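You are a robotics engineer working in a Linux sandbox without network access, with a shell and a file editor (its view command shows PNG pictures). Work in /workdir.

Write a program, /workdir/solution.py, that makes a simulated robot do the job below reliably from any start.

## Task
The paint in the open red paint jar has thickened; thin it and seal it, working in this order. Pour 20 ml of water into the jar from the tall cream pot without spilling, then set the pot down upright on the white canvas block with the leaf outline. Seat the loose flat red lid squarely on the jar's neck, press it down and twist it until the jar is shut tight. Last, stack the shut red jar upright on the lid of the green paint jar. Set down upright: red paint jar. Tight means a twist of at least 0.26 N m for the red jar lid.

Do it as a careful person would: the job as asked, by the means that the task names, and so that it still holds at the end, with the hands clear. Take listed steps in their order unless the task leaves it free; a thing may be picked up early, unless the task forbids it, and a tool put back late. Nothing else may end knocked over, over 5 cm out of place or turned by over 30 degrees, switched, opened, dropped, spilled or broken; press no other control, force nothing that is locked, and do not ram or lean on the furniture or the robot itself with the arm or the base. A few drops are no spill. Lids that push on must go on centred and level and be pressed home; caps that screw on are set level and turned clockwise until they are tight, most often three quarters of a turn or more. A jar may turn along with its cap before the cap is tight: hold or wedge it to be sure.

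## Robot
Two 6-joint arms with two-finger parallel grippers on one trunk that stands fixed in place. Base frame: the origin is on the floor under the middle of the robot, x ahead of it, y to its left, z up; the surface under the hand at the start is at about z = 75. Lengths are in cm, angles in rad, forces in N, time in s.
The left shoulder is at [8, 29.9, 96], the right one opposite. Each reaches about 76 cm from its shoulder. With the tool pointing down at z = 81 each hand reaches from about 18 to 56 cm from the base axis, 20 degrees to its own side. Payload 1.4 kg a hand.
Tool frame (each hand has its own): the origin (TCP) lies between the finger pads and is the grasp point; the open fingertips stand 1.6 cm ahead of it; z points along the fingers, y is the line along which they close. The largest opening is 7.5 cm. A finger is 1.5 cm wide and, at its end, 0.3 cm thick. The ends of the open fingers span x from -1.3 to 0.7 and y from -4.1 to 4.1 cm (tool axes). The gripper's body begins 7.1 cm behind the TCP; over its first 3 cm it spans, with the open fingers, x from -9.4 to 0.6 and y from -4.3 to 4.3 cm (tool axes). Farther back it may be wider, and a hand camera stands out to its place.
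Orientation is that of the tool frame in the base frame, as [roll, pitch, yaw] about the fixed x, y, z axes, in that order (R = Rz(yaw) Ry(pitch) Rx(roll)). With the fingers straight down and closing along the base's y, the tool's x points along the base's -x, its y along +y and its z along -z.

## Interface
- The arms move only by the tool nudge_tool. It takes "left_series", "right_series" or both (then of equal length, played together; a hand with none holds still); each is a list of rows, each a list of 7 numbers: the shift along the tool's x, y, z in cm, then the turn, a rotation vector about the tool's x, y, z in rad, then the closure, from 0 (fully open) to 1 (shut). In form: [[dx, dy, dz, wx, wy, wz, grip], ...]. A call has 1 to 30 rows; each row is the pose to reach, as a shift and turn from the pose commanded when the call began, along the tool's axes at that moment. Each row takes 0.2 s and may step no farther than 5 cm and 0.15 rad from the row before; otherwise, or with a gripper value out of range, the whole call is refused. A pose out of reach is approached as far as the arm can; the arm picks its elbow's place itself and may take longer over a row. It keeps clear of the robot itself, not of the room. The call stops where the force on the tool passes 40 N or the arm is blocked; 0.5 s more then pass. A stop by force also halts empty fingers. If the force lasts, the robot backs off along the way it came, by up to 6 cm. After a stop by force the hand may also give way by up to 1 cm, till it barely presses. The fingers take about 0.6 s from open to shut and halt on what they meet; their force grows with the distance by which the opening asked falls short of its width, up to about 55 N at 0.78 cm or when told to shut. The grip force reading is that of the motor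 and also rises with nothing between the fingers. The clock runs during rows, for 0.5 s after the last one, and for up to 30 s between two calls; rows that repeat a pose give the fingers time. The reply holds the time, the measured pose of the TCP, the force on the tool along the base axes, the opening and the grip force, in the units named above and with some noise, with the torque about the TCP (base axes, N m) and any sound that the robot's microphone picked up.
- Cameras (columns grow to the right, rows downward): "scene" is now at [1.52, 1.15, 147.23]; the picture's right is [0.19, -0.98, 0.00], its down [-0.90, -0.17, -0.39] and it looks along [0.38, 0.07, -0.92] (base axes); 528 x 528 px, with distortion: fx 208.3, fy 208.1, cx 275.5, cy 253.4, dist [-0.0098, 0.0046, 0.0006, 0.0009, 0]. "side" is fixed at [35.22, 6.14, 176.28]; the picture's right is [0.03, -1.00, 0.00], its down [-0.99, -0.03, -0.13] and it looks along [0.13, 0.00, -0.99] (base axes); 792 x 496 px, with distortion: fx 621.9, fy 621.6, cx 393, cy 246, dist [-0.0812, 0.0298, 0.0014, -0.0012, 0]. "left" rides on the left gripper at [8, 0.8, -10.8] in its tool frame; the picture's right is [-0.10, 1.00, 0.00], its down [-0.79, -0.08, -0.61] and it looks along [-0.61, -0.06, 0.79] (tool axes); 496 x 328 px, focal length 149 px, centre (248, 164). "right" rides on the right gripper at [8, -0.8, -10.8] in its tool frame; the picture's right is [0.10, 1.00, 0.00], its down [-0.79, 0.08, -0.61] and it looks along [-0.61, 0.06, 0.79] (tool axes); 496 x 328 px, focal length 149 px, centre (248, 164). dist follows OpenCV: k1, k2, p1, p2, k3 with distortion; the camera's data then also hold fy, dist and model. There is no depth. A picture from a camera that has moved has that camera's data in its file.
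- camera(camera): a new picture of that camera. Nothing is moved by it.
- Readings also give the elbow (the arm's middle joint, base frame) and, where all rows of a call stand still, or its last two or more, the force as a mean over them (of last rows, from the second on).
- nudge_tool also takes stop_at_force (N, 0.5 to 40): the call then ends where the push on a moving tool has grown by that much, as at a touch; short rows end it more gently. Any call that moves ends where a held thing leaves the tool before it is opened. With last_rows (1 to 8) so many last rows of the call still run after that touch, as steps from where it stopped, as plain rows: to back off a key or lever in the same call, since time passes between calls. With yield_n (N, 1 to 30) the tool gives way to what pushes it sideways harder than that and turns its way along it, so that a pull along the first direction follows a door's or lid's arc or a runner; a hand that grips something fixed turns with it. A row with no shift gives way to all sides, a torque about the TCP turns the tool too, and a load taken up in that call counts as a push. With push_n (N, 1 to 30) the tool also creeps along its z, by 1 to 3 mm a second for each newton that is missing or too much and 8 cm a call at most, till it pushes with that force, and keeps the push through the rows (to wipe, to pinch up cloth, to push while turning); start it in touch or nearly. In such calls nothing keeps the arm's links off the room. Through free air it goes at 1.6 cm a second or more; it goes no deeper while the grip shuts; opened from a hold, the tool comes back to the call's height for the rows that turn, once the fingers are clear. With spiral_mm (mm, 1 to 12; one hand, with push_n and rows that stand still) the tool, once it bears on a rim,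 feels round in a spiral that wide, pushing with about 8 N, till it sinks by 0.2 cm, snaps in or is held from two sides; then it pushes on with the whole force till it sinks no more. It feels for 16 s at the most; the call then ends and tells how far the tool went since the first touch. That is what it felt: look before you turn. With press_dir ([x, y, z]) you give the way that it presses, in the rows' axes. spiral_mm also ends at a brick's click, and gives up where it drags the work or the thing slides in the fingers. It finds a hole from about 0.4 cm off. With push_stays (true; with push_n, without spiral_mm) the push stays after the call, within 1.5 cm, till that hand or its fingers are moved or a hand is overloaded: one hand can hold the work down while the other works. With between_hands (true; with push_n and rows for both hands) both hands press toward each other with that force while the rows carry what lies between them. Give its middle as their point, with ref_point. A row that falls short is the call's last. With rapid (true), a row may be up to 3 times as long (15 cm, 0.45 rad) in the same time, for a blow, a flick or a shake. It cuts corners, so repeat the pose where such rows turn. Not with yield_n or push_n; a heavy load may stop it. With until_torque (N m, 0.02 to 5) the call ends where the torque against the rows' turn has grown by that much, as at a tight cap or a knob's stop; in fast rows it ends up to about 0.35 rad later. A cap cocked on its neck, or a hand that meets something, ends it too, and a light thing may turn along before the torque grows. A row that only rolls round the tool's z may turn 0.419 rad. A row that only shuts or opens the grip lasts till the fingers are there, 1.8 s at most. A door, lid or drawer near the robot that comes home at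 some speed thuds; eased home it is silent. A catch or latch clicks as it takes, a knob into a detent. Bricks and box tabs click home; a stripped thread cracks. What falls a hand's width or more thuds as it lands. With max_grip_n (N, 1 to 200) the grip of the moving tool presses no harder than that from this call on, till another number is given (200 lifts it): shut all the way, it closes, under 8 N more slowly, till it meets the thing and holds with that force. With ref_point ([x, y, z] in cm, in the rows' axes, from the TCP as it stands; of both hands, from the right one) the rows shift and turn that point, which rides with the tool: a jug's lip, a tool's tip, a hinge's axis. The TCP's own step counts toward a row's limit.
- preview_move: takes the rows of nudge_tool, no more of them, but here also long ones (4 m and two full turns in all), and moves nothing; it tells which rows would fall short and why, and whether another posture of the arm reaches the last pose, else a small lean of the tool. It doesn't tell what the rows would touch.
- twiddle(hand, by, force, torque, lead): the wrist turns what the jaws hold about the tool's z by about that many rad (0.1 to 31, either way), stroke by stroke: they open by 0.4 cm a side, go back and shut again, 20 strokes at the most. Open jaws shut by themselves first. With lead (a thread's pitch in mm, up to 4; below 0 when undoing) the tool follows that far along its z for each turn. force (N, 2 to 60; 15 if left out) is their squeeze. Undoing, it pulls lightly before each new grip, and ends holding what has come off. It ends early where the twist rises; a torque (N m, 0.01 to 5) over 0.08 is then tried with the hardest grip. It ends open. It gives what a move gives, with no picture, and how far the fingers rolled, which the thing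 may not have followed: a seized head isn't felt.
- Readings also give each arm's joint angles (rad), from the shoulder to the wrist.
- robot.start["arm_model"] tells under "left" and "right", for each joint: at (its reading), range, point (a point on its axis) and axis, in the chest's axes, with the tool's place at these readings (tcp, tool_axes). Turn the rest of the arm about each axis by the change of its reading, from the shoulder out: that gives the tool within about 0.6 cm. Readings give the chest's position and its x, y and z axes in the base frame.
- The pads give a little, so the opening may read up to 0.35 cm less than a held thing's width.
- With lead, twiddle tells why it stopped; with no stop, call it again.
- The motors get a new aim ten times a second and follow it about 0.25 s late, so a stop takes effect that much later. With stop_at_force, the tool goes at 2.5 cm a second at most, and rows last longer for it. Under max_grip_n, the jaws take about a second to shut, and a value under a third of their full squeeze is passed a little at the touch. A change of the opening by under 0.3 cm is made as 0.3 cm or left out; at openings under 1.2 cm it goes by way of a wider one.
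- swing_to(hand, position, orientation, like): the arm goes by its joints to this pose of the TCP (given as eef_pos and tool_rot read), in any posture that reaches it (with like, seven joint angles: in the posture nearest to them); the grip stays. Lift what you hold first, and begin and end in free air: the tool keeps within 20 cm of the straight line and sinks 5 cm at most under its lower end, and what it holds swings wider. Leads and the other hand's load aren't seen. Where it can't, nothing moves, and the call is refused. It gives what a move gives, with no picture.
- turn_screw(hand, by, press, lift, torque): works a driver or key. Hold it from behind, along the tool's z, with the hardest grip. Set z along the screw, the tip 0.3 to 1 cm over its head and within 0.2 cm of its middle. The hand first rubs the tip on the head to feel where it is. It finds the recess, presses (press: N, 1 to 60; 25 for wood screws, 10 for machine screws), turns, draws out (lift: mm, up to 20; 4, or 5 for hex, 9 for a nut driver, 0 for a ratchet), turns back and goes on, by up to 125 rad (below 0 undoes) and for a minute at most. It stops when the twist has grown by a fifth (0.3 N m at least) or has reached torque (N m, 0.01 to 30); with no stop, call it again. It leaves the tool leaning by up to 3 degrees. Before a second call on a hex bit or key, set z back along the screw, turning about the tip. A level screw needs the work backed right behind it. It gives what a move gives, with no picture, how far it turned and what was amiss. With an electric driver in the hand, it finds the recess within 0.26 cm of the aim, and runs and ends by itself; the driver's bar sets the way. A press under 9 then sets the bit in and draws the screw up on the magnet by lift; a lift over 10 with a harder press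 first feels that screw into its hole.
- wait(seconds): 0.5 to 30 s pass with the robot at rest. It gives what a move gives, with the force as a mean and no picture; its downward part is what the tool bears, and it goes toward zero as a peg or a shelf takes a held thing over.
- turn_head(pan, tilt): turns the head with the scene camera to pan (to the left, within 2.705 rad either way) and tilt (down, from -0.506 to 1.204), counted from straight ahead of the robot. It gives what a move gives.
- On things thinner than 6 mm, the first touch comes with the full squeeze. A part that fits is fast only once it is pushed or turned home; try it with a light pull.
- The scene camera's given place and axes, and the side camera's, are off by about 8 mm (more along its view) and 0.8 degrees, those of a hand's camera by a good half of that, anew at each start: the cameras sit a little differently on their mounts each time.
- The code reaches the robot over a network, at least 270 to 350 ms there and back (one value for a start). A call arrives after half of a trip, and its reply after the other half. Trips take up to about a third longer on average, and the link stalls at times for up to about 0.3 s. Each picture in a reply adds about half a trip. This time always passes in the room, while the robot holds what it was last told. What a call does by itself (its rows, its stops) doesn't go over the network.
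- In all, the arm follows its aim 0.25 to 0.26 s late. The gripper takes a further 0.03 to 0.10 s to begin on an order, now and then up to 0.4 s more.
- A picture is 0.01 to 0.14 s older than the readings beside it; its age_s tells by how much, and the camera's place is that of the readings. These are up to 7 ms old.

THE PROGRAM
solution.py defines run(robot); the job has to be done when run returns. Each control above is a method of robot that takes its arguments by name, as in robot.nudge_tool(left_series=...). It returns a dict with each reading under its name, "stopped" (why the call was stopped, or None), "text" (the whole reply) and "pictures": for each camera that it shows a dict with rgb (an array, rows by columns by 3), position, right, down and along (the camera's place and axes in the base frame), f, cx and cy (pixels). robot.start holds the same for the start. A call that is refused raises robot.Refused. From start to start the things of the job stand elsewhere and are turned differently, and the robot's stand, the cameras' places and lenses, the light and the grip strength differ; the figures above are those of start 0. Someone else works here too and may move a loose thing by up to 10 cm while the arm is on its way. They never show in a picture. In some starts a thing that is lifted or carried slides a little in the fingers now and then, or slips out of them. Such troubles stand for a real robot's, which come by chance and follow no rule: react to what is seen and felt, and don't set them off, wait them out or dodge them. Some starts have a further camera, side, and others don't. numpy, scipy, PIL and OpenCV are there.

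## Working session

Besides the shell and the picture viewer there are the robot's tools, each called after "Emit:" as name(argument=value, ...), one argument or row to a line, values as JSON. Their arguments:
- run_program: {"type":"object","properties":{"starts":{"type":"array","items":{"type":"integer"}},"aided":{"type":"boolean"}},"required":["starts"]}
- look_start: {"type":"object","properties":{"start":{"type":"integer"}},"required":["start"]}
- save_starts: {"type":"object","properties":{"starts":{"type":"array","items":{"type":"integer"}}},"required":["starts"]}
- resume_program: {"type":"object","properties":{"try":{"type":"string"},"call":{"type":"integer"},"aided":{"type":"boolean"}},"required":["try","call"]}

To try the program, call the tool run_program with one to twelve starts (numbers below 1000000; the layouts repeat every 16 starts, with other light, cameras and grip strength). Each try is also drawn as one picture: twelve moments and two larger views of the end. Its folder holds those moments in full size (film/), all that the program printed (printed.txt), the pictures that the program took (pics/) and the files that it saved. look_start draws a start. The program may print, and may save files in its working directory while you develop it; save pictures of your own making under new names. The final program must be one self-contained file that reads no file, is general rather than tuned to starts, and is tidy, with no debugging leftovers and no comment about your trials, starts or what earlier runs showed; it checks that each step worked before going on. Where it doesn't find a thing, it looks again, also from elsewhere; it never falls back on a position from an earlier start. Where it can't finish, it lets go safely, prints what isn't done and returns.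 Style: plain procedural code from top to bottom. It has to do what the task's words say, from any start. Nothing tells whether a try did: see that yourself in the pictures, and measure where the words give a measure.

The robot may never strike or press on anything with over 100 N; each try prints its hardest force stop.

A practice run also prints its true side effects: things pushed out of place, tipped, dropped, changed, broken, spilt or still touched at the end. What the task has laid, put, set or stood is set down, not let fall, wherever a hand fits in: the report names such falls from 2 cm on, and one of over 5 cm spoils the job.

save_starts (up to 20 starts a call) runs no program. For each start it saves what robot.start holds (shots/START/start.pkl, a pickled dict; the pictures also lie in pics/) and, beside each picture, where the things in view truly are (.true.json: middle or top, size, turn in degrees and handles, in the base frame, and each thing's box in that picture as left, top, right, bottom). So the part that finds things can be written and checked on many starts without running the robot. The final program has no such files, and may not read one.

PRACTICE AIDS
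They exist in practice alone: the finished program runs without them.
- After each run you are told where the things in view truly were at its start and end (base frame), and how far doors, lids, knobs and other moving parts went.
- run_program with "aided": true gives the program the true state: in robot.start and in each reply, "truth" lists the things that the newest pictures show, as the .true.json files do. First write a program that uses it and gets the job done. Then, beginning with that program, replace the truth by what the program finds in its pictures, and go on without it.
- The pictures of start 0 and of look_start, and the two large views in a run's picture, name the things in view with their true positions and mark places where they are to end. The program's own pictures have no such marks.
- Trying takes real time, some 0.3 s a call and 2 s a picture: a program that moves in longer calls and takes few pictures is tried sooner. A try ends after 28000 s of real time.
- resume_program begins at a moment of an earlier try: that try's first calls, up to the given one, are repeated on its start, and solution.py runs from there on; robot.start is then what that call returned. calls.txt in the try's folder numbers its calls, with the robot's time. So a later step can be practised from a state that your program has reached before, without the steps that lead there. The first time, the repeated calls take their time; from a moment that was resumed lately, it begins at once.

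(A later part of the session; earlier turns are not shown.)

```bash
cd /workdir/dev; ls; wc -l p*.py; cat build.sh
```

```text
M_005_start0.pkl
M_005_start5.pkl
M_005_start6.pkl
P_005_start0.pkl
P_005_start5.pkl
P_005_start6.pkl
a1.py
ba.py
ba2.py
ba3.py
build.sh
cache
common.py
core.py
devwrap.py
ds.py
e.py
e1.py
e10.py
e11.py
e12.py
e13.py
e2.py
e3.py
e4.py
e5.py
e6.py
e7.py
e7a.py
e8.py
e9.py
fake.py
g_005_start0.png
g_005_start5.png
g_005_start6.png
kin.py
lg.py
lib0.py
m.png
m2.png
m_side.png
mont.py
o1.py
o2.py
o_005_start0.txt
o_005_start5.txt
o_005_start6.txt
off.py
old_p3.txt
old_p4.txt
old_p5.txt
p1_arm.py
p2_cam.py
p3_find.py
p4_plan.py
p5_hand.py
p6_survey.py
p7_pour.py
p8_gauge.py
p8_seal.py
p9_run.py
t1.py
t10.py
t11.py
t12.py
t13.py
t14.py
t15.py
t16.py
t17.py
t18.py
t19.py
t2.py
t20.py
t21.py
t22.py
t23.py
t24.py
t25.py
t26.py
t27.py
t28.py
t29.py
t3.py
t30.py
t31.py
t32.py
t4.py
t5.py
t6.py
t7.py
t8.py
t9.py
x0.py
  294 p1_arm.py
  170 p2_cam.py
   81 p3_find.py
  152 p4_plan.py
  174 p5_hand.py
  166 p6_survey.py
   79 p7_pour.py
   92 p8_gauge.py
  147 p8_seal.py
  135 p9_run.py
 1490 total
#!/bin/bash
# build.sh [experiment.py]  -> dev build ; build.sh final -> clean build ; build.sh core -> only core.py
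cd /workdir/dev; cat p[0-9]_*.py > core.py
if [ "$1" = core ]; then exit; fi
if [ "$1" = final ]; then grep -v '#DEV' core.py > ../solution.py; else cat core.py $1 devwrap.py > ../solution.py; fi
python3 -m py_compile ../solution.py; rm -rf ../__pycache__
```

```bash
cd /workdir/dev; cat p1_arm.py p2_cam.py
```

```text
"""Thin the red paint with 20 ml of water, seal the jar and stack it on the green jar.

Lengths are in cm, angles in rad, volumes in ml.  A pose is [x, y, z, heading, pitch] of the
TCP in the base frame, with the jaws closing level and the pitch counted down from the level.
"""
from itertools import chain
from types import SimpleNamespace

import cv2
import numpy as np
from scipy import ndimage
from scipy.optimize import least_squares
from scipy.spatial.distance import cdist
from scipy.spatial.transform import Rotation

TABLE = 75.0
UP = np.array([0.0, 0.0, 1.0])
JOINTS = [0, 1, 3, 4, 5, 6]                 # the readings hold an unused third joint
FRICTION_LAG = np.array([0.004, 0.013, 0.009, 0.008, 0.0065, 0.005])
STIFFNESS = np.array([8000, 8000, 8000, 1000, 1000, 1000])      # N cm per rad
FULL_OPENING = 7.5
HEADINGS = np.arange(-18, 18) * np.pi / 18

world = SimpleNamespace(head_error=np.zeros(6), body_margin=0.0, clutter=np.full((2, 2), 99.0), wrong_canvases=[],
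                        poured=0.0, capped=False)


class Trouble(Exception):
    """A step didn't go as it should."""


# ---------------------------------------------------------------- geometry

def turn(vector):
    return Rotation.from_rotvec(vector).as_matrix()


def turn_vector(matrix):
    return Rotation.from_matrix(matrix).as_rotvec()


def about(axis, angle):
    """Rotation matrices about the x, y or z axis (0, 1, 2), for one angle or many."""
    angle = np.asarray(angle, float)
    i, j = (axis + 1) % 3, (axis + 2) % 3
    matrix = np.zeros(angle.shape + (3, 3))
    matrix[..., axis, axis] = 1
    matrix[..., i, i] = matrix[..., j, j] = np.cos(angle)
    matrix[..., j, i] = np.sin(angle)
    matrix[..., i, j] = -np.sin(angle)
    return matrix


def tool_axes(heading, pitch):
    """The tool pointing to `heading`, `pitch` below the level, with the jaws closing level."""
    return about(2, heading) @ about(1, np.pi / 2 + np.asarray(pitch))


def level_way(heading):
    heading = np.asarray(heading, float)
    return np.stack([np.cos(heading), np.sin(heading), 0 * heading], -1)


def heading_of(vector):
    return np.arctan2(vector[..., 1], vector[..., 0])


def wrapped(angle):
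    return (angle + np.pi) % (2 * np.pi) - np.pi


def length(vector):
    return np.linalg.norm(vector, axis=-1)


def at_height(place, z):
    return np.array([place[0], place[1], z], float)


def choices(*options):
    """Every combination of the options, as flat arrays."""
    return [grid.ravel() for grid in np.meshgrid(*options)]


def poses_at(position, heading, pitch):
    """An array of poses from positions, headings and pitches that broadcast together."""
    return np.stack(np.broadcast_arrays(*np.moveaxis(position, -1, 0), heading, pitch), -1)


def moved(poses, up=0.0, back=0.0):
    """Poses raised by `up` and drawn back along the fingers by `back`."""
    position = poses[..., :3] + up * UP - back * tool_axes(poses[..., 3], poses[..., 4])[..., 2]
    return poses_at(position, poses[..., 3], poses[..., 4])


# ---------------------------------------------------------------- the arms

def make_arm(name, start):
    """Link lengths, state and (so far zero) corrections of one arm."""
    model = start["arm_model"][name]
    points, at = np.array(model["point"]), np.array(model["at"])
    axes, tcp = np.array(model["tool_axes"]).T, np.array(model["tcp"])
    wrist = points[6] + axes[:, 2] * ((points[5] - points[6]) @ axes[:, 2])
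    forearm = points[4] - points[3]
    sign = model["axis"][0][2]
    arm = SimpleNamespace(
        name=name, sign=sign, limits=np.array(model["range"])[JOINTS].T,
        base=at_height(points[0], 0) + start["chest position"], shoulder=length((points[1] - points[0])[:2]),
        upper=length(points[3] - points[1]), fore=length(forearm), link=length(wrist - points[4]),
        bend=at[1] + at[3] - np.arctan2(forearm @ level_way(sign * at[0]), forearm[2]),
        tip=axes.T @ (tcp - wrist), offsets=np.zeros(6), sag=0.0, droop=np.zeros(6), weight=0.0, closure=0.0, load=None)
    read_arm(arm, start)
    arm.aim = arm.joints
    picture = start["pictures"][name]
    position, axes = forward(arm, arm.joints, true=False)
    arm.read_mount = arm.mount = (axes.T @ (picture["position"] - position), axes.T @ camera_axes(picture))
    return arm


def read_arm(arm, reply):
    axes = Rotation.from_euler("xyz", reply[arm.name + "_tool_rot"]).as_matrix()
    arm.joints = inverse(arm, np.array(reply[arm.name + "_eef_pos"]), axes, true=False)[0]
    arm.opening = reply[arm.name + "_gripper_width"]
    arm.force = np.array(reply[arm.name + "_ft_force"])
    arm.torque = np.array(reply[arm.name + "_ft_torque"])


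def skeleton(arm, joints, true=True):
    """Elbow, forearm's end, wrist, TCP and tool axes for joint readings (one set or many)."""
    q = np.moveaxis(joints + arm.offsets * true, -1, 0)
    out = level_way(arm.sign * q[0])
    elbow, forearm_end, wrist = [
        size * (np.sin(angle)[..., None] * out + np.cos(angle)[..., None] * UP)
        for size, angle in ((arm.upper, q[1]), (arm.fore, q[1] + q[2] - arm.bend), (arm.link, q[1] + q[2] + q[3]))]
    elbow = elbow + arm.base + arm.shoulder * out + arm.sag * true * UP
    forearm_end = forearm_end + elbow
    wrist = wrist + forearm_end
    axes = (about(2, arm.sign * q[0]) @ about(1, q[1] + q[2] + q[3])
            @ about(0, arm.sign * (q[4] - np.pi / 2)) @ about(2, arm.sign * q[5]))
    return elbow, forearm_end, wrist, wrist + axes @ arm.tip, axes


def forward(arm, joints, true=True):
    return skeleton(arm, joints, true)[3:]


def pose_of(arm):
    position, axes = forward(arm, arm.joints)
    heading = heading_of(axes[:, 1]) - np.pi / 2
    return np.r_[position, heading, np.arctan2(-axes[2, 2], axes[:, 2] @ level_way(heading))]


def inverse(arm, position, axes, true=True):
    """Joint readings for poses (one or many), and how far (rad) they stay from the joints' ends."""
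    wrist = position - axes @ arm.tip - arm.base - arm.sag * true * UP
    yaw = heading_of(wrist)
    local = about(2, -yaw) @ axes
    pitch = np.arctan2(local[..., 0, 2], local[..., 2, 2]) % (2 * np.pi)
    out = length(wrist[..., :2]) - arm.shoulder - arm.link * np.sin(pitch)
    up = wrist[..., 2] - arm.link * np.cos(pitch)
    cosine = (out ** 2 + up ** 2 - arm.upper ** 2 - arm.fore ** 2) / (2 * arm.upper * arm.fore)
    fold = np.arccos(np.clip(cosine, -1, 1))
    lean = np.arctan2(out, up) - np.arctan2(arm.fore * np.sin(fold), arm.upper + arm.fore * np.cos(fold))
    joints = np.stack([arm.sign * yaw, lean, fold + arm.bend, pitch - lean - fold - arm.bend,
                       np.pi / 2 - arm.sign * np.arcsin(np.clip(local[..., 1, 2], -1, 1)),
                       arm.sign * np.arctan2(local[..., 1, 0], local[..., 1, 1])], -1) - arm.offsets * true
    room = np.minimum(joints - arm.limits[0], arm.limits[1] - joints).min(-1)
    return joints, np.minimum(room, np.where(cosine < 1, fold - 0.15, -1))


def joints_for(arm, poses):
    return inverse(arm, poses[..., :3], tool_axes(poses[..., 3], poses[..., 4]))


# ---------------------------------------------------------------- moving

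def note(reply):
    """Take in a reply's readings, and mind a thing that has left a hand."""
    for arm in world.arms:
        read_arm(arm, reply)
    for arm in world.arms:
        if arm.load and arm.opening < arm.load.width - 0.8:
            name, arm.load, arm.weight = arm.load.thing.name, None, 0.0
            raise Trouble(f"the {name} slipped from the {arm.name} hand")


def pause(seconds=0.5):
    note(world.robot.wait(seconds=seconds))


def droop(arm, joints):
    """How far the joints must be aimed beyond a posture to bear the weight in the hand."""
    heights = forward(arm, joints + np.r_[np.zeros((1, 6)), 1e-4 * np.eye(6)])[0][:, 2]
    return arm.weight * (heights[1:] - heights[0]) / 1e-4 / STIFFNESS


def steps_between(arm, path):
    """The shift and the turn of the tool between consecutive joint readings."""
    position, axes = forward(arm, path, true=False)
    return length(np.diff(position, axis=0)), length(turn_vector(axes[1:] @ axes[:-1].transpose(0, 2, 1)))


def resampled(path, way, marks):
    return np.stack([np.interp(marks, way, column) for column in np.transpose(path)], -1)


def aims_for(arm, path, slack):
    """Aims that lead each joint along a path by its friction lag, its droop and, unless `slack`, other strain."""
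    strain = arm.aim - arm.joints - arm.droop
    lag = np.clip(strain, -FRICTION_LAG, FRICTION_LAG)
    strain = np.clip(strain - lag, -120 / STIFFNESS, 120 / STIFFNESS)
    aims = [arm.aim]
    for before, joints in zip([arm.joints, *path], path):
        strain = strain - slack * np.clip(strain, -0.01, 0.01)
        lag = np.clip(lag + 4 * (joints - before), -FRICTION_LAG, FRICTION_LAG)
        arm.droop = arm.droop + np.clip(droop(arm, joints) - arm.droop, -0.02, 0.02)
        aims.append(np.clip(joints + lag + strain + arm.droop, *arm.limits))
    shift, swing = steps_between(arm, np.array(aims))
    way = np.r_[0, np.cumsum(1 + np.floor(np.maximum(shift / 4.7, swing / 0.145)))]
    return resampled(aims, way, np.arange(1, way[-1] + 1))


def follow(arm, path, slack=False):
    """Run through joint readings, one a row."""
    aims = aims_for(arm, path, slack)
    for first in range(0, len(aims), 30):
        position, axes = forward(arm, arm.aim, true=False)
        there, turned = forward(arm, aims[first:first + 30], true=False)
        rows = np.c_[(there - position) @ axes, turn_vector(axes.T @ turned), np.full(len(there), arm.closure)]
        reply = world.robot.nudge_tool(**{arm.name + "_series": rows.tolist()})
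        read_arm(arm, reply)
        short = "out of reach" in reply["text"]
        arm.aim = arm.joints + arm.droop * short if reply["stopped"] or short else aims[first:first + 30][-1]
        note(reply)
        if short:
            world.body_margin += 0.7
        if reply["stopped"] or short:
            raise Trouble(f"the {arm.name} arm " + (reply["stopped"] or "fell short"))


def timed(arm, path, speed):
    """Resample a joint path into rows of about `speed` cm a second, easing in and out."""
    shift, swing = steps_between(arm, path)
    way = np.r_[0, np.cumsum(np.maximum(shift, 30 * swing) + 1e-6)]
    count = int(np.ceil(way[-1] / (0.2 * speed)))
    paces = np.ones(1) if count == 1 else np.minimum(np.minimum(np.arange(1, count + 3), np.arange(count + 2, 0, -1)), 3)
    return resampled(path, way, way[-1] * np.cumsum(paces) / paces.sum())


def route(arm, poses):
    """Poses every 2 cm or so through waypoints, swinging about the shoulder in between."""
    poses = np.array(poses)
    bearing = heading_of(poses[:, :3] - arm.base)
    polar = np.c_[length(poses[:, :2] - arm.base[:2]), bearing, poses[:, 2], wrapped(poses[:, 3] - bearing), poses[:, 4]]
    counts = 2 + (length(np.diff(polar, axis=0) * (1, 40, 1, 15, 15)) / 2).astype(int)
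    pieces = [np.linspace(a, b, count)[1:] for a, b, count in zip(polar, polar[1:], counts)]
    reach, bearing, z, heading, pitch = np.concatenate([polar[:1], *pieces]).T
    return np.c_[arm.base[:2] + reach[:, None] * level_way(bearing)[:, :2], z, heading + bearing, pitch]


def glide(arm, *poses, speed=8.0, slack=False):
    """Move through the poses."""
    path, room = joints_for(arm, route(arm, [pose_of(arm), *poses]))
    if room[1:].min() < -0.03:
        raise Trouble(f"the {arm.name} hand can't reach {np.round(poses[-1][:3], 1)}")
    path[0] = arm.joints
    follow(arm, timed(arm, path, speed), slack)


def miss_of(arm, pose):
    """How far the hand is from a pose, counting 0.1 rad as 1 cm."""
    position, axes = forward(arm, arm.joints)
    return max(length(position - pose[:3]), 10 * length(turn_vector(axes @ tool_axes(*pose[3:]).T)))


def settle(arm, pose, within=0.15, tries=4):
    """Creep onto a nearby pose against the joints' friction.  Returns the miss that is left."""
    for _ in range(tries):
        if within < miss_of(arm, pose) < 2.0:
            glide(arm, pose, speed=5.0)
    return miss_of(arm, pose)


def bear(arm, weight, slack=True):
    """Make the hand, where it is, bear a weight in N; with a negative one it presses down."""
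    arm.weight = weight
    follow(arm, [arm.joints] * (3 + int(abs(droop(arm, arm.joints) - arm.droop).max() / 0.02)), slack)


def set_jaws(arm, opening):
    arm.closure = float(np.clip(1 - opening / FULL_OPENING, 0, 1))
    note(world.robot.nudge_tool(**{arm.name + "_series": [[0, 0, 0, 0, 0, 0, arm.closure]]}))


# ---------------------------------------------------------------- cameras

def camera_axes(picture):
    return Rotation.from_matrix(np.stack([picture["right"], picture["down"], picture["along"]], 1)).as_matrix()


def make_view(camera, picture):
    """A picture with its lens and its camera's pose, as given and as corrected."""
    view = SimpleNamespace(
        camera=camera, rgb=np.ascontiguousarray(picture["rgb"]), given=(np.array(picture["position"]), camera_axes(picture)),
        focal=np.array([picture["f"], picture.get("fy", picture["f"])]), middle=np.array([picture["cx"], picture["cy"]]) - 0.5,
        dist=np.array(picture.get("dist", np.zeros(5)), float), arm=getattr(world, camera, None))
    if view.arm:
        axes = view.given[1] @ view.arm.read_mount[1].T
        view.joints = inverse(view.arm, view.given[0] - axes @ view.arm.read_mount[0], axes, true=False)[0]
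    place_view(view)
    return view


def place_view(view):
    if view.arm:
        position, axes = forward(view.arm, view.joints)
        view.position, view.axes = position + axes @ view.arm.mount[0], axes @ view.arm.mount[1]
    else:
        view.position = view.given[0] + view.given[1] @ world.head_error[:3]
        view.axes = view.given[1] @ turn(world.head_error[3:])


def look(camera):
    return make_view(camera, world.robot.camera(camera=camera)["pictures"][camera])


def project(view, points):
    """Pixels of points in the base frame; those behind the camera land far outside the picture."""
    local = (points - view.position) @ view.axes
    depth = np.maximum(local[..., 2], 1e-3)
    x, y = np.clip(local[..., 0] / depth, -9, 9), np.clip(local[..., 1] / depth, -9, 9)
    k1, k2, p1, p2, k3 = view.dist
    r2 = x * x + y * y
    scale = 1 + r2 * (k1 + r2 * (k2 + r2 * k3))
    bent = np.stack([x * scale + 2 * p1 * x * y + p2 * (r2 + 2 * x * x),
                     y * scale + 2 * p2 * x * y + p1 * (r2 + 2 * y * y)], -1)
    return np.where(local[..., 2:] > 0.5, bent * view.focal + view.middle, -1e4)


def sample(image, pixels):
    """Image values at a 2-D array of pixel places; zero outside the picture."""
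    return cv2.remap(image, pixels.astype(np.float32), None, cv2.INTER_LINEAR)


def plane_grid(low, high, step, z):
    x, y = np.meshgrid(np.arange(low[0], high[0], step), np.arange(low[1], high[1], step), indexing="ij")
    return np.stack([x, y, np.full_like(x, z)], -1)


def tints(rgb):
    """Logarithms of red over green and of blue over green."""
    logs = np.log(rgb.astype(np.float32) + 8)
    return logs[..., 0] - logs[..., 1], logs[..., 2] - logs[..., 1]


def wood_mask(rgb):
    red, blue = tints(cv2.GaussianBlur(rgb, (0, 0), 1.2))
    return (red > 0.1) & (red < 0.62) & (blue < -0.33) & (blue < 0.1 - 1.1 * red)


# ---------------------------------------------------------------- self-calibration

def table_features(view):
    """Marks in the table's grain: places on the table, rays in the camera's axes, descriptors."""
    low, step = np.array([15.0, -55.0]), 0.14
    grid = plane_grid(low, (90, 55), step, TABLE)
    pixels = project(view, grid)
    grey = cv2.remap(cv2.cvtColor(view.rgb, cv2.COLOR_RGB2GRAY), pixels.astype(np.float32), None, cv2.INTER_CUBIC)
    usable = cv2.erode(wood_mask(view.rgb).astype(np.uint8), np.ones((5, 5)), borderValue=0)
    usable = sample(usable, pixels) * (view.position[2] - TABLE > 0.35 * length(grid - view.position))
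    marks, descriptors = cv2.SIFT_create(2000, contrastThreshold=0.012, edgeThreshold=20).detectAndCompute(grey, usable)
    places = low + step * (np.array([mark.pt[::-1] for mark in marks]).reshape(-1, 2) - 0.25)
    rays = (np.c_[places, np.full(len(places), TABLE)] - view.position) @ view.axes
    return places, rays / rays[:, 2:], descriptors


def match_features(first, second, reach):
    """Rays to the marks that two pictures share, or None."""
    if min(len(first[0]), len(second[0])) < 20:
        return None
    a, b = first[2], second[2]
    unlike = (a * a).sum(1)[:, None] + (b * b).sum(1) - 2 * a @ b.T
    unlike[cdist(first[0], second[0]) > reach] = 1e9
    best = np.argpartition(unlike, 1, axis=1)[:, :2]
    scores = np.take_along_axis(unlike, best, 1)
    i = np.flatnonzero((scores[:, 0] < 0.68 * scores[:, 1]) & (scores[:, 1] < 1e9))
    j = best[i, 0]
    if len(i) < 15:
        return None
    mapping, agree = cv2.findHomography(first[0][i], second[0][j], cv2.RANSAC, 0.25)
    if mapping is None or agree.sum() < 15:
        return None
    keep = np.flatnonzero(agree)[:80]
    return first[1][i[keep]], second[1][j[keep]]


def transfer_error(first, second, rays, seen):
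    """Pixel errors of table marks carried over from one camera pose to another."""
    ways = rays @ first.axes.T
    local = (first.position + ways * ((TABLE - first.position[2]) / ways[:, 2:]) - second.position) @ second.axes
    return (local[:, :2] / local[:, 2:] - seen[:, :2]) * second.focal


def apply_errors(errors, views):
    """Set both arms' joint offsets, sag and camera mounts, the head camera's error, and each picture's play."""
    for arm, part in zip(world.arms, errors[:26].reshape(2, 13)):
        arm.offsets, arm.sag = part[:6], part[6]
        arm.mount = (arm.read_mount[0] + part[7:10], turn(part[10:]) @ arm.read_mount[1])
    world.head_error = errors[26:32]
    for view, play in zip(views, errors[32:].reshape(-1, 6)):
        place_view(view)
        view.position, view.axes = view.position + play[:3], turn(play[3:]) @ view.axes


def fit_errors(views, pairs, errors):
    """Gauss-Newton fit of the errors that make the shared marks agree.  Returns them and the median miss."""
    spread = np.r_[([0.007, 0.008, 0.01, 0.05, 0.05, 0.06, 0.15, 0.5, 0.2, 0.7] + [0.006] * 3) * 2,
                   0.6, 0.6, 1.0, [0.012] * 3, ([0.07] * 3 + [0.003] * 3) * len(views)]
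    for tolerance in (20, 8, 3, 1.2, 0.7, 0.7):
        poses = []
        for nudge in np.r_[np.eye(32, len(errors)) * 1e-5, np.zeros((1, len(errors)))]:
            apply_errors(errors + nudge, views)
            poses.append([(view.position, view.axes) for view in views])
        slopes = np.zeros((len(views), 6, len(errors)))
        for n, view in enumerate(views):
            slopes[n, :, :32] = np.array([np.r_[pose[n][0] - view.position, turn_vector(pose[n][1] @ view.axes.T)]
                                          for pose in poses[:32]]).T / 1e-5
            slopes[n, :, 32 + 6 * n:38 + 6 * n] = np.eye(6)
        normal, pull, misses = np.diag(spread ** -2), errors / spread ** 2, []
        for (i, j), (rays, seen) in pairs.items():
            miss = transfer_error(views[i], views[j], rays, seen)
            changes = [transfer_error(shifted(views[i], step[:6]), shifted(views[j], step[6:]), rays, seen) - miss
                       for step in np.eye(12) * 1e-5]
            slope = np.stack(changes, -1).reshape(-1, 12) / 1e-5
            weighted = slope.T / np.repeat(1 + (length(miss) / tolerance) ** 2, 2)
            chain = np.r_[slopes[i], slopes[j]]
            normal += chain.T @ (weighted @ slope) @ chain
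            pull += chain.T @ (weighted @ miss.ravel())
            misses.append(length(miss))
        errors = errors - np.linalg.solve(normal, pull)
    apply_errors(errors, views)
    return errors, np.median(np.concatenate(misses))


def shifted(view, step):
    return SimpleNamespace(position=view.position + step[:3], axes=turn(step[3:]) @ view.axes, focal=view.focal)


def calibrate(views):
    """Find where the hands and cameras truly are from the table's grain.  Returns whether that worked."""
    errors = np.zeros(32 + 6 * len(views))
    apply_errors(errors, views)
    for reach in (9.0, 2.0):
        features = [table_features(view) for view in views]
        pairs = {(i, j): match_features(features[i], features[j], reach) for i in range(len(views)) for j in range(i)}
        pairs = {key: pair for key, pair in pairs.items() if pair}
        if not pairs:
            return False
        errors, miss = fit_errors(views, pairs, errors)
    links = [sum(n in key for key in pairs) for n in range(len(views))]
    print(f"calibration: {len(pairs)} pairs of pictures agree within {miss:.2f} px")
    return miss < 1 and all(sum(view.arm is arm and count > 1 for view, count in zip(views, links)) >= 5 for arm in world.arms)
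```

```bash
cd /workdir/dev; cat p3_find.py p4_plan.py
```

```text
# ---------------------------------------------------------------- finding things

def make_thing(name, radius, height, mix, rims, half=(0.0, 0.0), **holding):
    """`mix` weighs the colours that set the thing off; a rim is (radius, far height, near height, sign)."""
    return SimpleNamespace(name=name, radius=radius, height=height, mix=mix, rims=rims, half=half, yaw=0.0, foot=None, **holding)


LID = make_thing("red lid", 2.55, 1.4, (1, -2, 1), [(2.55, 1.4, 0.0, 1)],
                 grip=1.95, opening=6.5, weight=0.2, pitches=(np.pi / 2, 1.3, 1.1), slant=np.pi / 2)
JAR = make_thing("red jar", 3.0, 6.0, (1, -2, 1), [(2.55, 4.7, 4.7, 1), (2.25, 4.7, 4.7, -1)],
                 grip=3.2, opening=7.5, weight=1.8, pitches=(np.pi / 2, 1.3, 1.0, 0.8, 0.64), slant=np.pi / 2)
POT = make_thing("pot", 3.55, 10.0, (0, 0, 1), [(3.55, 10, 10, 1), (3.15, 10, 10, -1)],
                 grip=5.5, opening=7.5, weight=3.0, pitches=(0.55, 0.7, 0.85, 1.1, 1.35), slant=0.55)
GREEN = make_thing("green jar", 3.0, 6.3, (-1, 1.5, -0.5), [(2.55, 6.3, 4.9, 1)])
CANVAS = make_thing("leaf canvas", 0.0, 1.6, (0, 0, 1), [(0.0, 1.6, 0.0, 1)], half=(9.0, 6.5))
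THINGS = [LID, JAR, POT, GREEN, CANVAS]
AROUND = level_way(np.arange(48) * np.pi / 24)


def slopes_of(view, mix, blur=0.9):
    image = view.rgb.astype(np.float32) @ np.float32(mix)
    return np.stack([ndimage.gaussian_filter(image, blur, order=order) for order in ((0, 1), (1, 0))], -1)


def sample_finely(image, pixels):
    places = np.moveaxis(pixels, -1, 0)[::-1]
    return np.stack([ndimage.map_coordinates(plane, places, order=1) for plane in np.moveaxis(image, -1, 0)], -1)


def outline(radius, half, yaw):
    """Points along a circle, or else a rectangle, about the origin, and the outward direction at each."""
    if radius:
        return radius * AROUND, AROUND
    corners = np.array([(1, -1, 0), (1, 1, 0), (-1, 1, 0), (-1, -1, 0)]) * (*half, 0) @ about(2, yaw).T
    sides = [np.linspace(a, b, 14)[1:-1] for a, b in zip(corners, np.roll(corners, -1, 0))]
    return np.concatenate(sides), level_way(yaw + np.repeat(np.arange(4), 12) * np.pi / 2)


def rim_scores(view, slopes, thing, feet, yaw=0.0):
    """How well (up to 1) the picture's edges follow the rims of a thing standing at each of `feet`."""
    middle, scores = feet.mean(0), []
    for radius, far, near, sign in thing.rims:
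        rim, ways = outline(radius, thing.half, yaw)
        rim = rim + np.where(((view.position - middle - rim) * ways).sum(1) > 0, near, far)[:, None] * UP
        along = project(view, middle + rim + 0.01 * np.cross(UP, ways)) - project(view, middle + rim)
        outward = along[:, ::-1] * (-1, 1) / (length(along)[:, None] + 1e-9)
        rise = (sample_finely(slopes, project(view, feet[:, None] + rim)) * outward).sum(-1)
        scores.append(np.tanh(-sign * rise / 15).mean(1))
    return np.mean(scores, 0)


def locate(view, thing, guess, reach=2.5, yaw=0.0):
    """The best place for a thing's foot near `guess`, and its score."""
    slopes = slopes_of(view, thing.mix)
    for span, step in ((reach, 0.12), (0.2, 0.02)):
        feet = plane_grid(guess - span, guess + span + step / 2, step, guess[2]).reshape(-1, 3)
        scores = rim_scores(view, slopes, thing, feet, yaw)
        guess = feet[scores.argmax()]
    return guess, scores.max()




def bare_side(view, foot):
    """The heading of the middle of the jar's side that has no label."""
    wall = foot + JAR.radius * AROUND + np.array([2.1, 2.5, 2.9])[:, None, None] * UP
    coloured = np.clip((sample(np.subtract(*tints(view.rgb)), project(view, wall)).mean(0) - 0.52) / 0.2, -1, 1)
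    rays = view.position - wall[0]
    facing = np.maximum((rays * AROUND).sum(1) / length(rays[:, :2]) - 0.3, 0)
    fits = np.where(AROUND @ AROUND.T > 0.09, 1, -1) @ (facing * coloured)
    return heading_of(np.exp(4 * (fits - fits.max())) @ AROUND)


def drawn_round(view, canvas):
    """Whether a canvas plainly shows a round drawing, where a leaf would be long and narrow."""
    local = plane_grid(1.4 - np.array(canvas.half), np.array(canvas.half) - 1.4, 0.1, canvas.height)
    grey = sample(view.rgb[..., 1].astype(np.float32), project(view, canvas.foot + local @ about(2, canvas.yaw).T))
    paper = ndimage.grey_closing(grey, 7)
    marks = local[(ndimage.minimum_filter(paper, 9) > 0.8 * np.percentile(paper, 80)) & (grey < 0.96 * paper)]
    world.spread = np.sqrt(np.linalg.eigvalsh(np.cov(marks[:, :2].T))) if len(marks) > 100 else None
    return len(marks) > 100 and np.divide(*np.linalg.eigvalsh(np.cov(marks[:, :2].T))) > 0.65
# ---------------------------------------------------------------- keeping clear

CHART_CORNER, CHART_END, CELL = np.array([0.0, -80.0]), np.array([100.0, 80.0]), 1 / 3
CLUTTER_HEIGHT, ARM_MARGIN = 14.0, 1.0


def solid(foot, height, radius=0.0, half=(0.0, 0.0), yaw=0.0):
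    """An upright box with rounded corners; without `half` sizes, a cylinder."""
    return SimpleNamespace(foot=np.array(foot, float), height=height, radius=radius, half=half, yaw=yaw)


def trunk():
    """The robot's beam, mast and shoulders, with the margin that its controller keeps."""
    margin = world.body_margin
    return [solid((4, 0, 81 - margin), 9.5 + 2 * margin, 2 + margin, half=(10, 42)), solid((0, 0, 0), 160, 6 + margin),
            solid((6, 30, 83), 18, 6.5 + margin), solid((6, -30, 83), 18, 6.5 + margin)]


def gap_to(body, points):
    """Signed distance of points from a solid."""
    local = (points - body.foot) @ about(2, body.yaw)
    aside = length(np.maximum(abs(local[..., :2]) - body.half, 0)) - body.radius
    over = abs(local[..., 2] - body.height / 2) - body.height / 2
    return np.hypot(np.maximum(aside, 0), np.maximum(over, 0)) + np.minimum(np.maximum(aside, over), 0)


def hand_balls(arm, opening):
    """Balls [x, y, z, radius] in the tool frame that cover the fingers, the gripper's body and its camera."""
    balls = []
    for z, back, radius in ((1.3, -0.6, 0.3), (0, -1.1, 0.4), (-1.5, -2.4, 0.6), (-3, -3.9, 0.8), (-4.5, -5.4, 1.1), (-6.2, -7.8, 1.4)):
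        balls += [(x, side * (opening / 2 + radius), z, radius)
                  for x in np.linspace(0.65 - radius, back, 2 + int(-back / 2)) for side in (1, -1)]
    balls += [(x, y, -8.6, 1.7) for x in (-8, -5.6, -3.2, -0.8) for y in (-3, 0, 3)]
    balls += [(-4.4, 0, z, 3.1) for z in (-11.5, -14.5, -17.5)] + [(x, 0, -12.3, 0.8) for x in (0, 2, 4, 6)]
    return np.array(balls + [(8.6, -0.8 * arm.sign, -12.1, 1.7)])


def load_balls(load):
    """Small balls [x, y, z, radius] in the tool frame along the wall of a round thing that is held."""
    thing = load.thing
    wall = np.array([(thing.radius - 0.3) * way + z * UP
                     for way in AROUND[::4] for z in np.linspace(0.3, thing.height - 0.3, 2 + int(thing.height / 3))])
    return np.c_[load.foot + wall @ tool_axes(0, load.pitch), np.full(len(wall), 0.3)]


def make_load(thing, pitch, grip):
    """A thing standing upright in a hand of that pitch, its foot (in the tool frame) `grip` under the TCP."""
    return SimpleNamespace(thing=thing, pitch=pitch, foot=-grip * UP @ tool_axes(0, pitch), width=2 * thing.radius)


def arm_balls(arm, joints, opening, load=None):
    """Balls [x, y, z, radius] that cover the forearm, the hand and what it holds, for one posture or many."""
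    elbow, forearm_end, wrist, position, axes = skeleton(arm, joints)
    balls = np.r_[hand_balls(arm, opening), load_balls(load)] if load else hand_balls(arm, opening)
    slope, out = joints[..., 1:4].sum(-1)[..., None], level_way(arm.sign * joints[..., 0])
    motor = wrist + 5.3 * (np.sin(slope) * UP - np.cos(slope) * out)
    links = [elbow + part * (forearm_end - elbow) for part in (0.2, 0.4, 0.6, 0.8, 1)] + [(forearm_end + motor) / 2, motor]
    centres = np.concatenate([np.stack(links, -2), position[..., None, :] + balls[:, :3] @ np.swapaxes(axes, -1, -2)], -2)
    radii = np.broadcast_to(np.r_[[4.5] * 5, 4, 3.7, balls[:, 3]], centres.shape[:-1])
    return np.concatenate([centres, radii[..., None]], -1)


def mate_of(arm):
    return world.left if arm is world.right else world.right


def mate_balls(arm):
    """The other arm's balls, with the margin that the robot's controller keeps."""
    mate = mate_of(arm)
    return arm_balls(mate, mate.joints, mate.opening, mate.load) + (0, 0, 0, ARM_MARGIN)


def held(thing):
    """The arm that holds a thing, or None."""
    return next((arm for arm in world.arms if arm.load and arm.load.thing is thing), None)


def solids(*but):
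    """The trunk and the things that stand about, except for those named."""
    return trunk() + [thing for thing in THINGS if thing.foot is not None and not held(thing) and thing not in but]


def map_value(chart, points):
    """Values of a chart of the table at points."""
    return ndimage.map_coordinates(chart, np.moveaxis((points[..., :2] - CHART_CORNER) / CELL, -1, 0), order=1, mode="nearest")


def clearance(balls, bodies, others=None):
    """The least gap (up to 4 cm) of each set of balls to the table, the clutter, the solids and other balls."""
    centres, radii = balls[..., :3], balls[..., 3]
    gaps = centres[..., 2] - TABLE + np.where(radii < 0.5, 2.0, 0.0)
    gaps = np.minimum(gaps, np.maximum(map_value(world.clutter, centres), centres[..., 2] - TABLE - CLUTTER_HEIGHT))
    for body in bodies:
        gaps = np.minimum(gaps, gap_to(body, centres))
    if others is not None:
        others = others.reshape(-1, 4)
        gaps = np.minimum(gaps, (cdist(centres.reshape(-1, 3), others[:, :3]) - others[:, 3]).min(1).reshape(gaps.shape))
    return np.minimum((gaps - radii).min(-1), 4.0)


def merits(arm, sequences, bodies, opening, load=None, others=None):
    """A score up to 2 for each sequence of poses: negative where it is out of reach or too close to something."""
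    joints, room = joints_for(arm, sequences)
    room = room.min(-1)
    scores = np.full(room.shape, -9.0)
    reached = room > 0.04
    if reached.any():
        gaps = clearance(arm_balls(arm, joints[reached], opening, load), bodies, others).min(-1)
        scores[reached] = np.where(gaps > 0.7, np.minimum(gaps, 3) / 3 + np.minimum(room[reached], 0.3) / 0.3, -9)
    return scores


def travel(arm, goal, speed=14.0):
    """Go to a pose by a clear way; with a load, rather round things than over them."""
    here, bodies, others, ways = pose_of(arm), solids(), mate_balls(arm), []
    rises, detours = choices((0, 1.5, 3, 5, 7, 10, 14, 18), (0, -5, 5, -10, 10, -15, 15))
    for n in np.argsort(rises * (4 if arm.load else 1) + 0.8 * abs(detours), kind="stable"):
        z = min(here[2], goal[2]) + rises[n]
        vias = [moved(here, up=max(z - here[2], 0)), moved(goal, up=max(z - goal[2], 0))]
        if detours[n]:
            direct, aside = route(arm, vias), level_way(heading_of(goal - here) + np.pi / 2)
            vias[1:1] = [direct[int(part * len(direct))] + np.r_[detours[n] * aside, 0, 0] for part in (0.3, 0.7)]
        poses = route(arm, [here, *vias, goal])
        path, room = joints_for(arm, poses)
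        if room[1:].min() > min(0, room[0]) - 0.01 and not (arm.load and over_edge(poses)):
            gaps = clearance(arm_balls(arm, path, arm.opening, arm.load), bodies, others)
            steps = 0.4 * np.arange(len(gaps))
            wanted = np.minimum(np.minimum(gaps[0] + steps, gaps[-1] + steps[::-1]) - 0.5, 1.6 if arm.load else 2.0)
            ways.append((min((gaps - wanted).min(), 0), vias))
            if ways[-1][0] == 0:
                break
    lack, vias = max(ways, key=lambda way: way[0], default=(-9, None))
    if lack < -1.2:
        raise Trouble(f"the {arm.name} hand has no clear way to {np.round(goal[:3], 1)}")
    glide(arm, *vias, goal, speed=speed)


def over_edge(poses):
    """Whether a way comes closer to the table's edge than its ends lie."""
    margins = map_value(world.table, poses)
    return margins.min() < min(margins[0], margins[-1], 5) - 1


def parking_pose(arm):
    return np.array([22, -44 * arm.sign, 98, -0.7 * arm.sign, 1.25])


def park(arm):
    if miss_of(arm, parking_pose(arm)) > 2:
        travel(arm, parking_pose(arm), speed=18)
```

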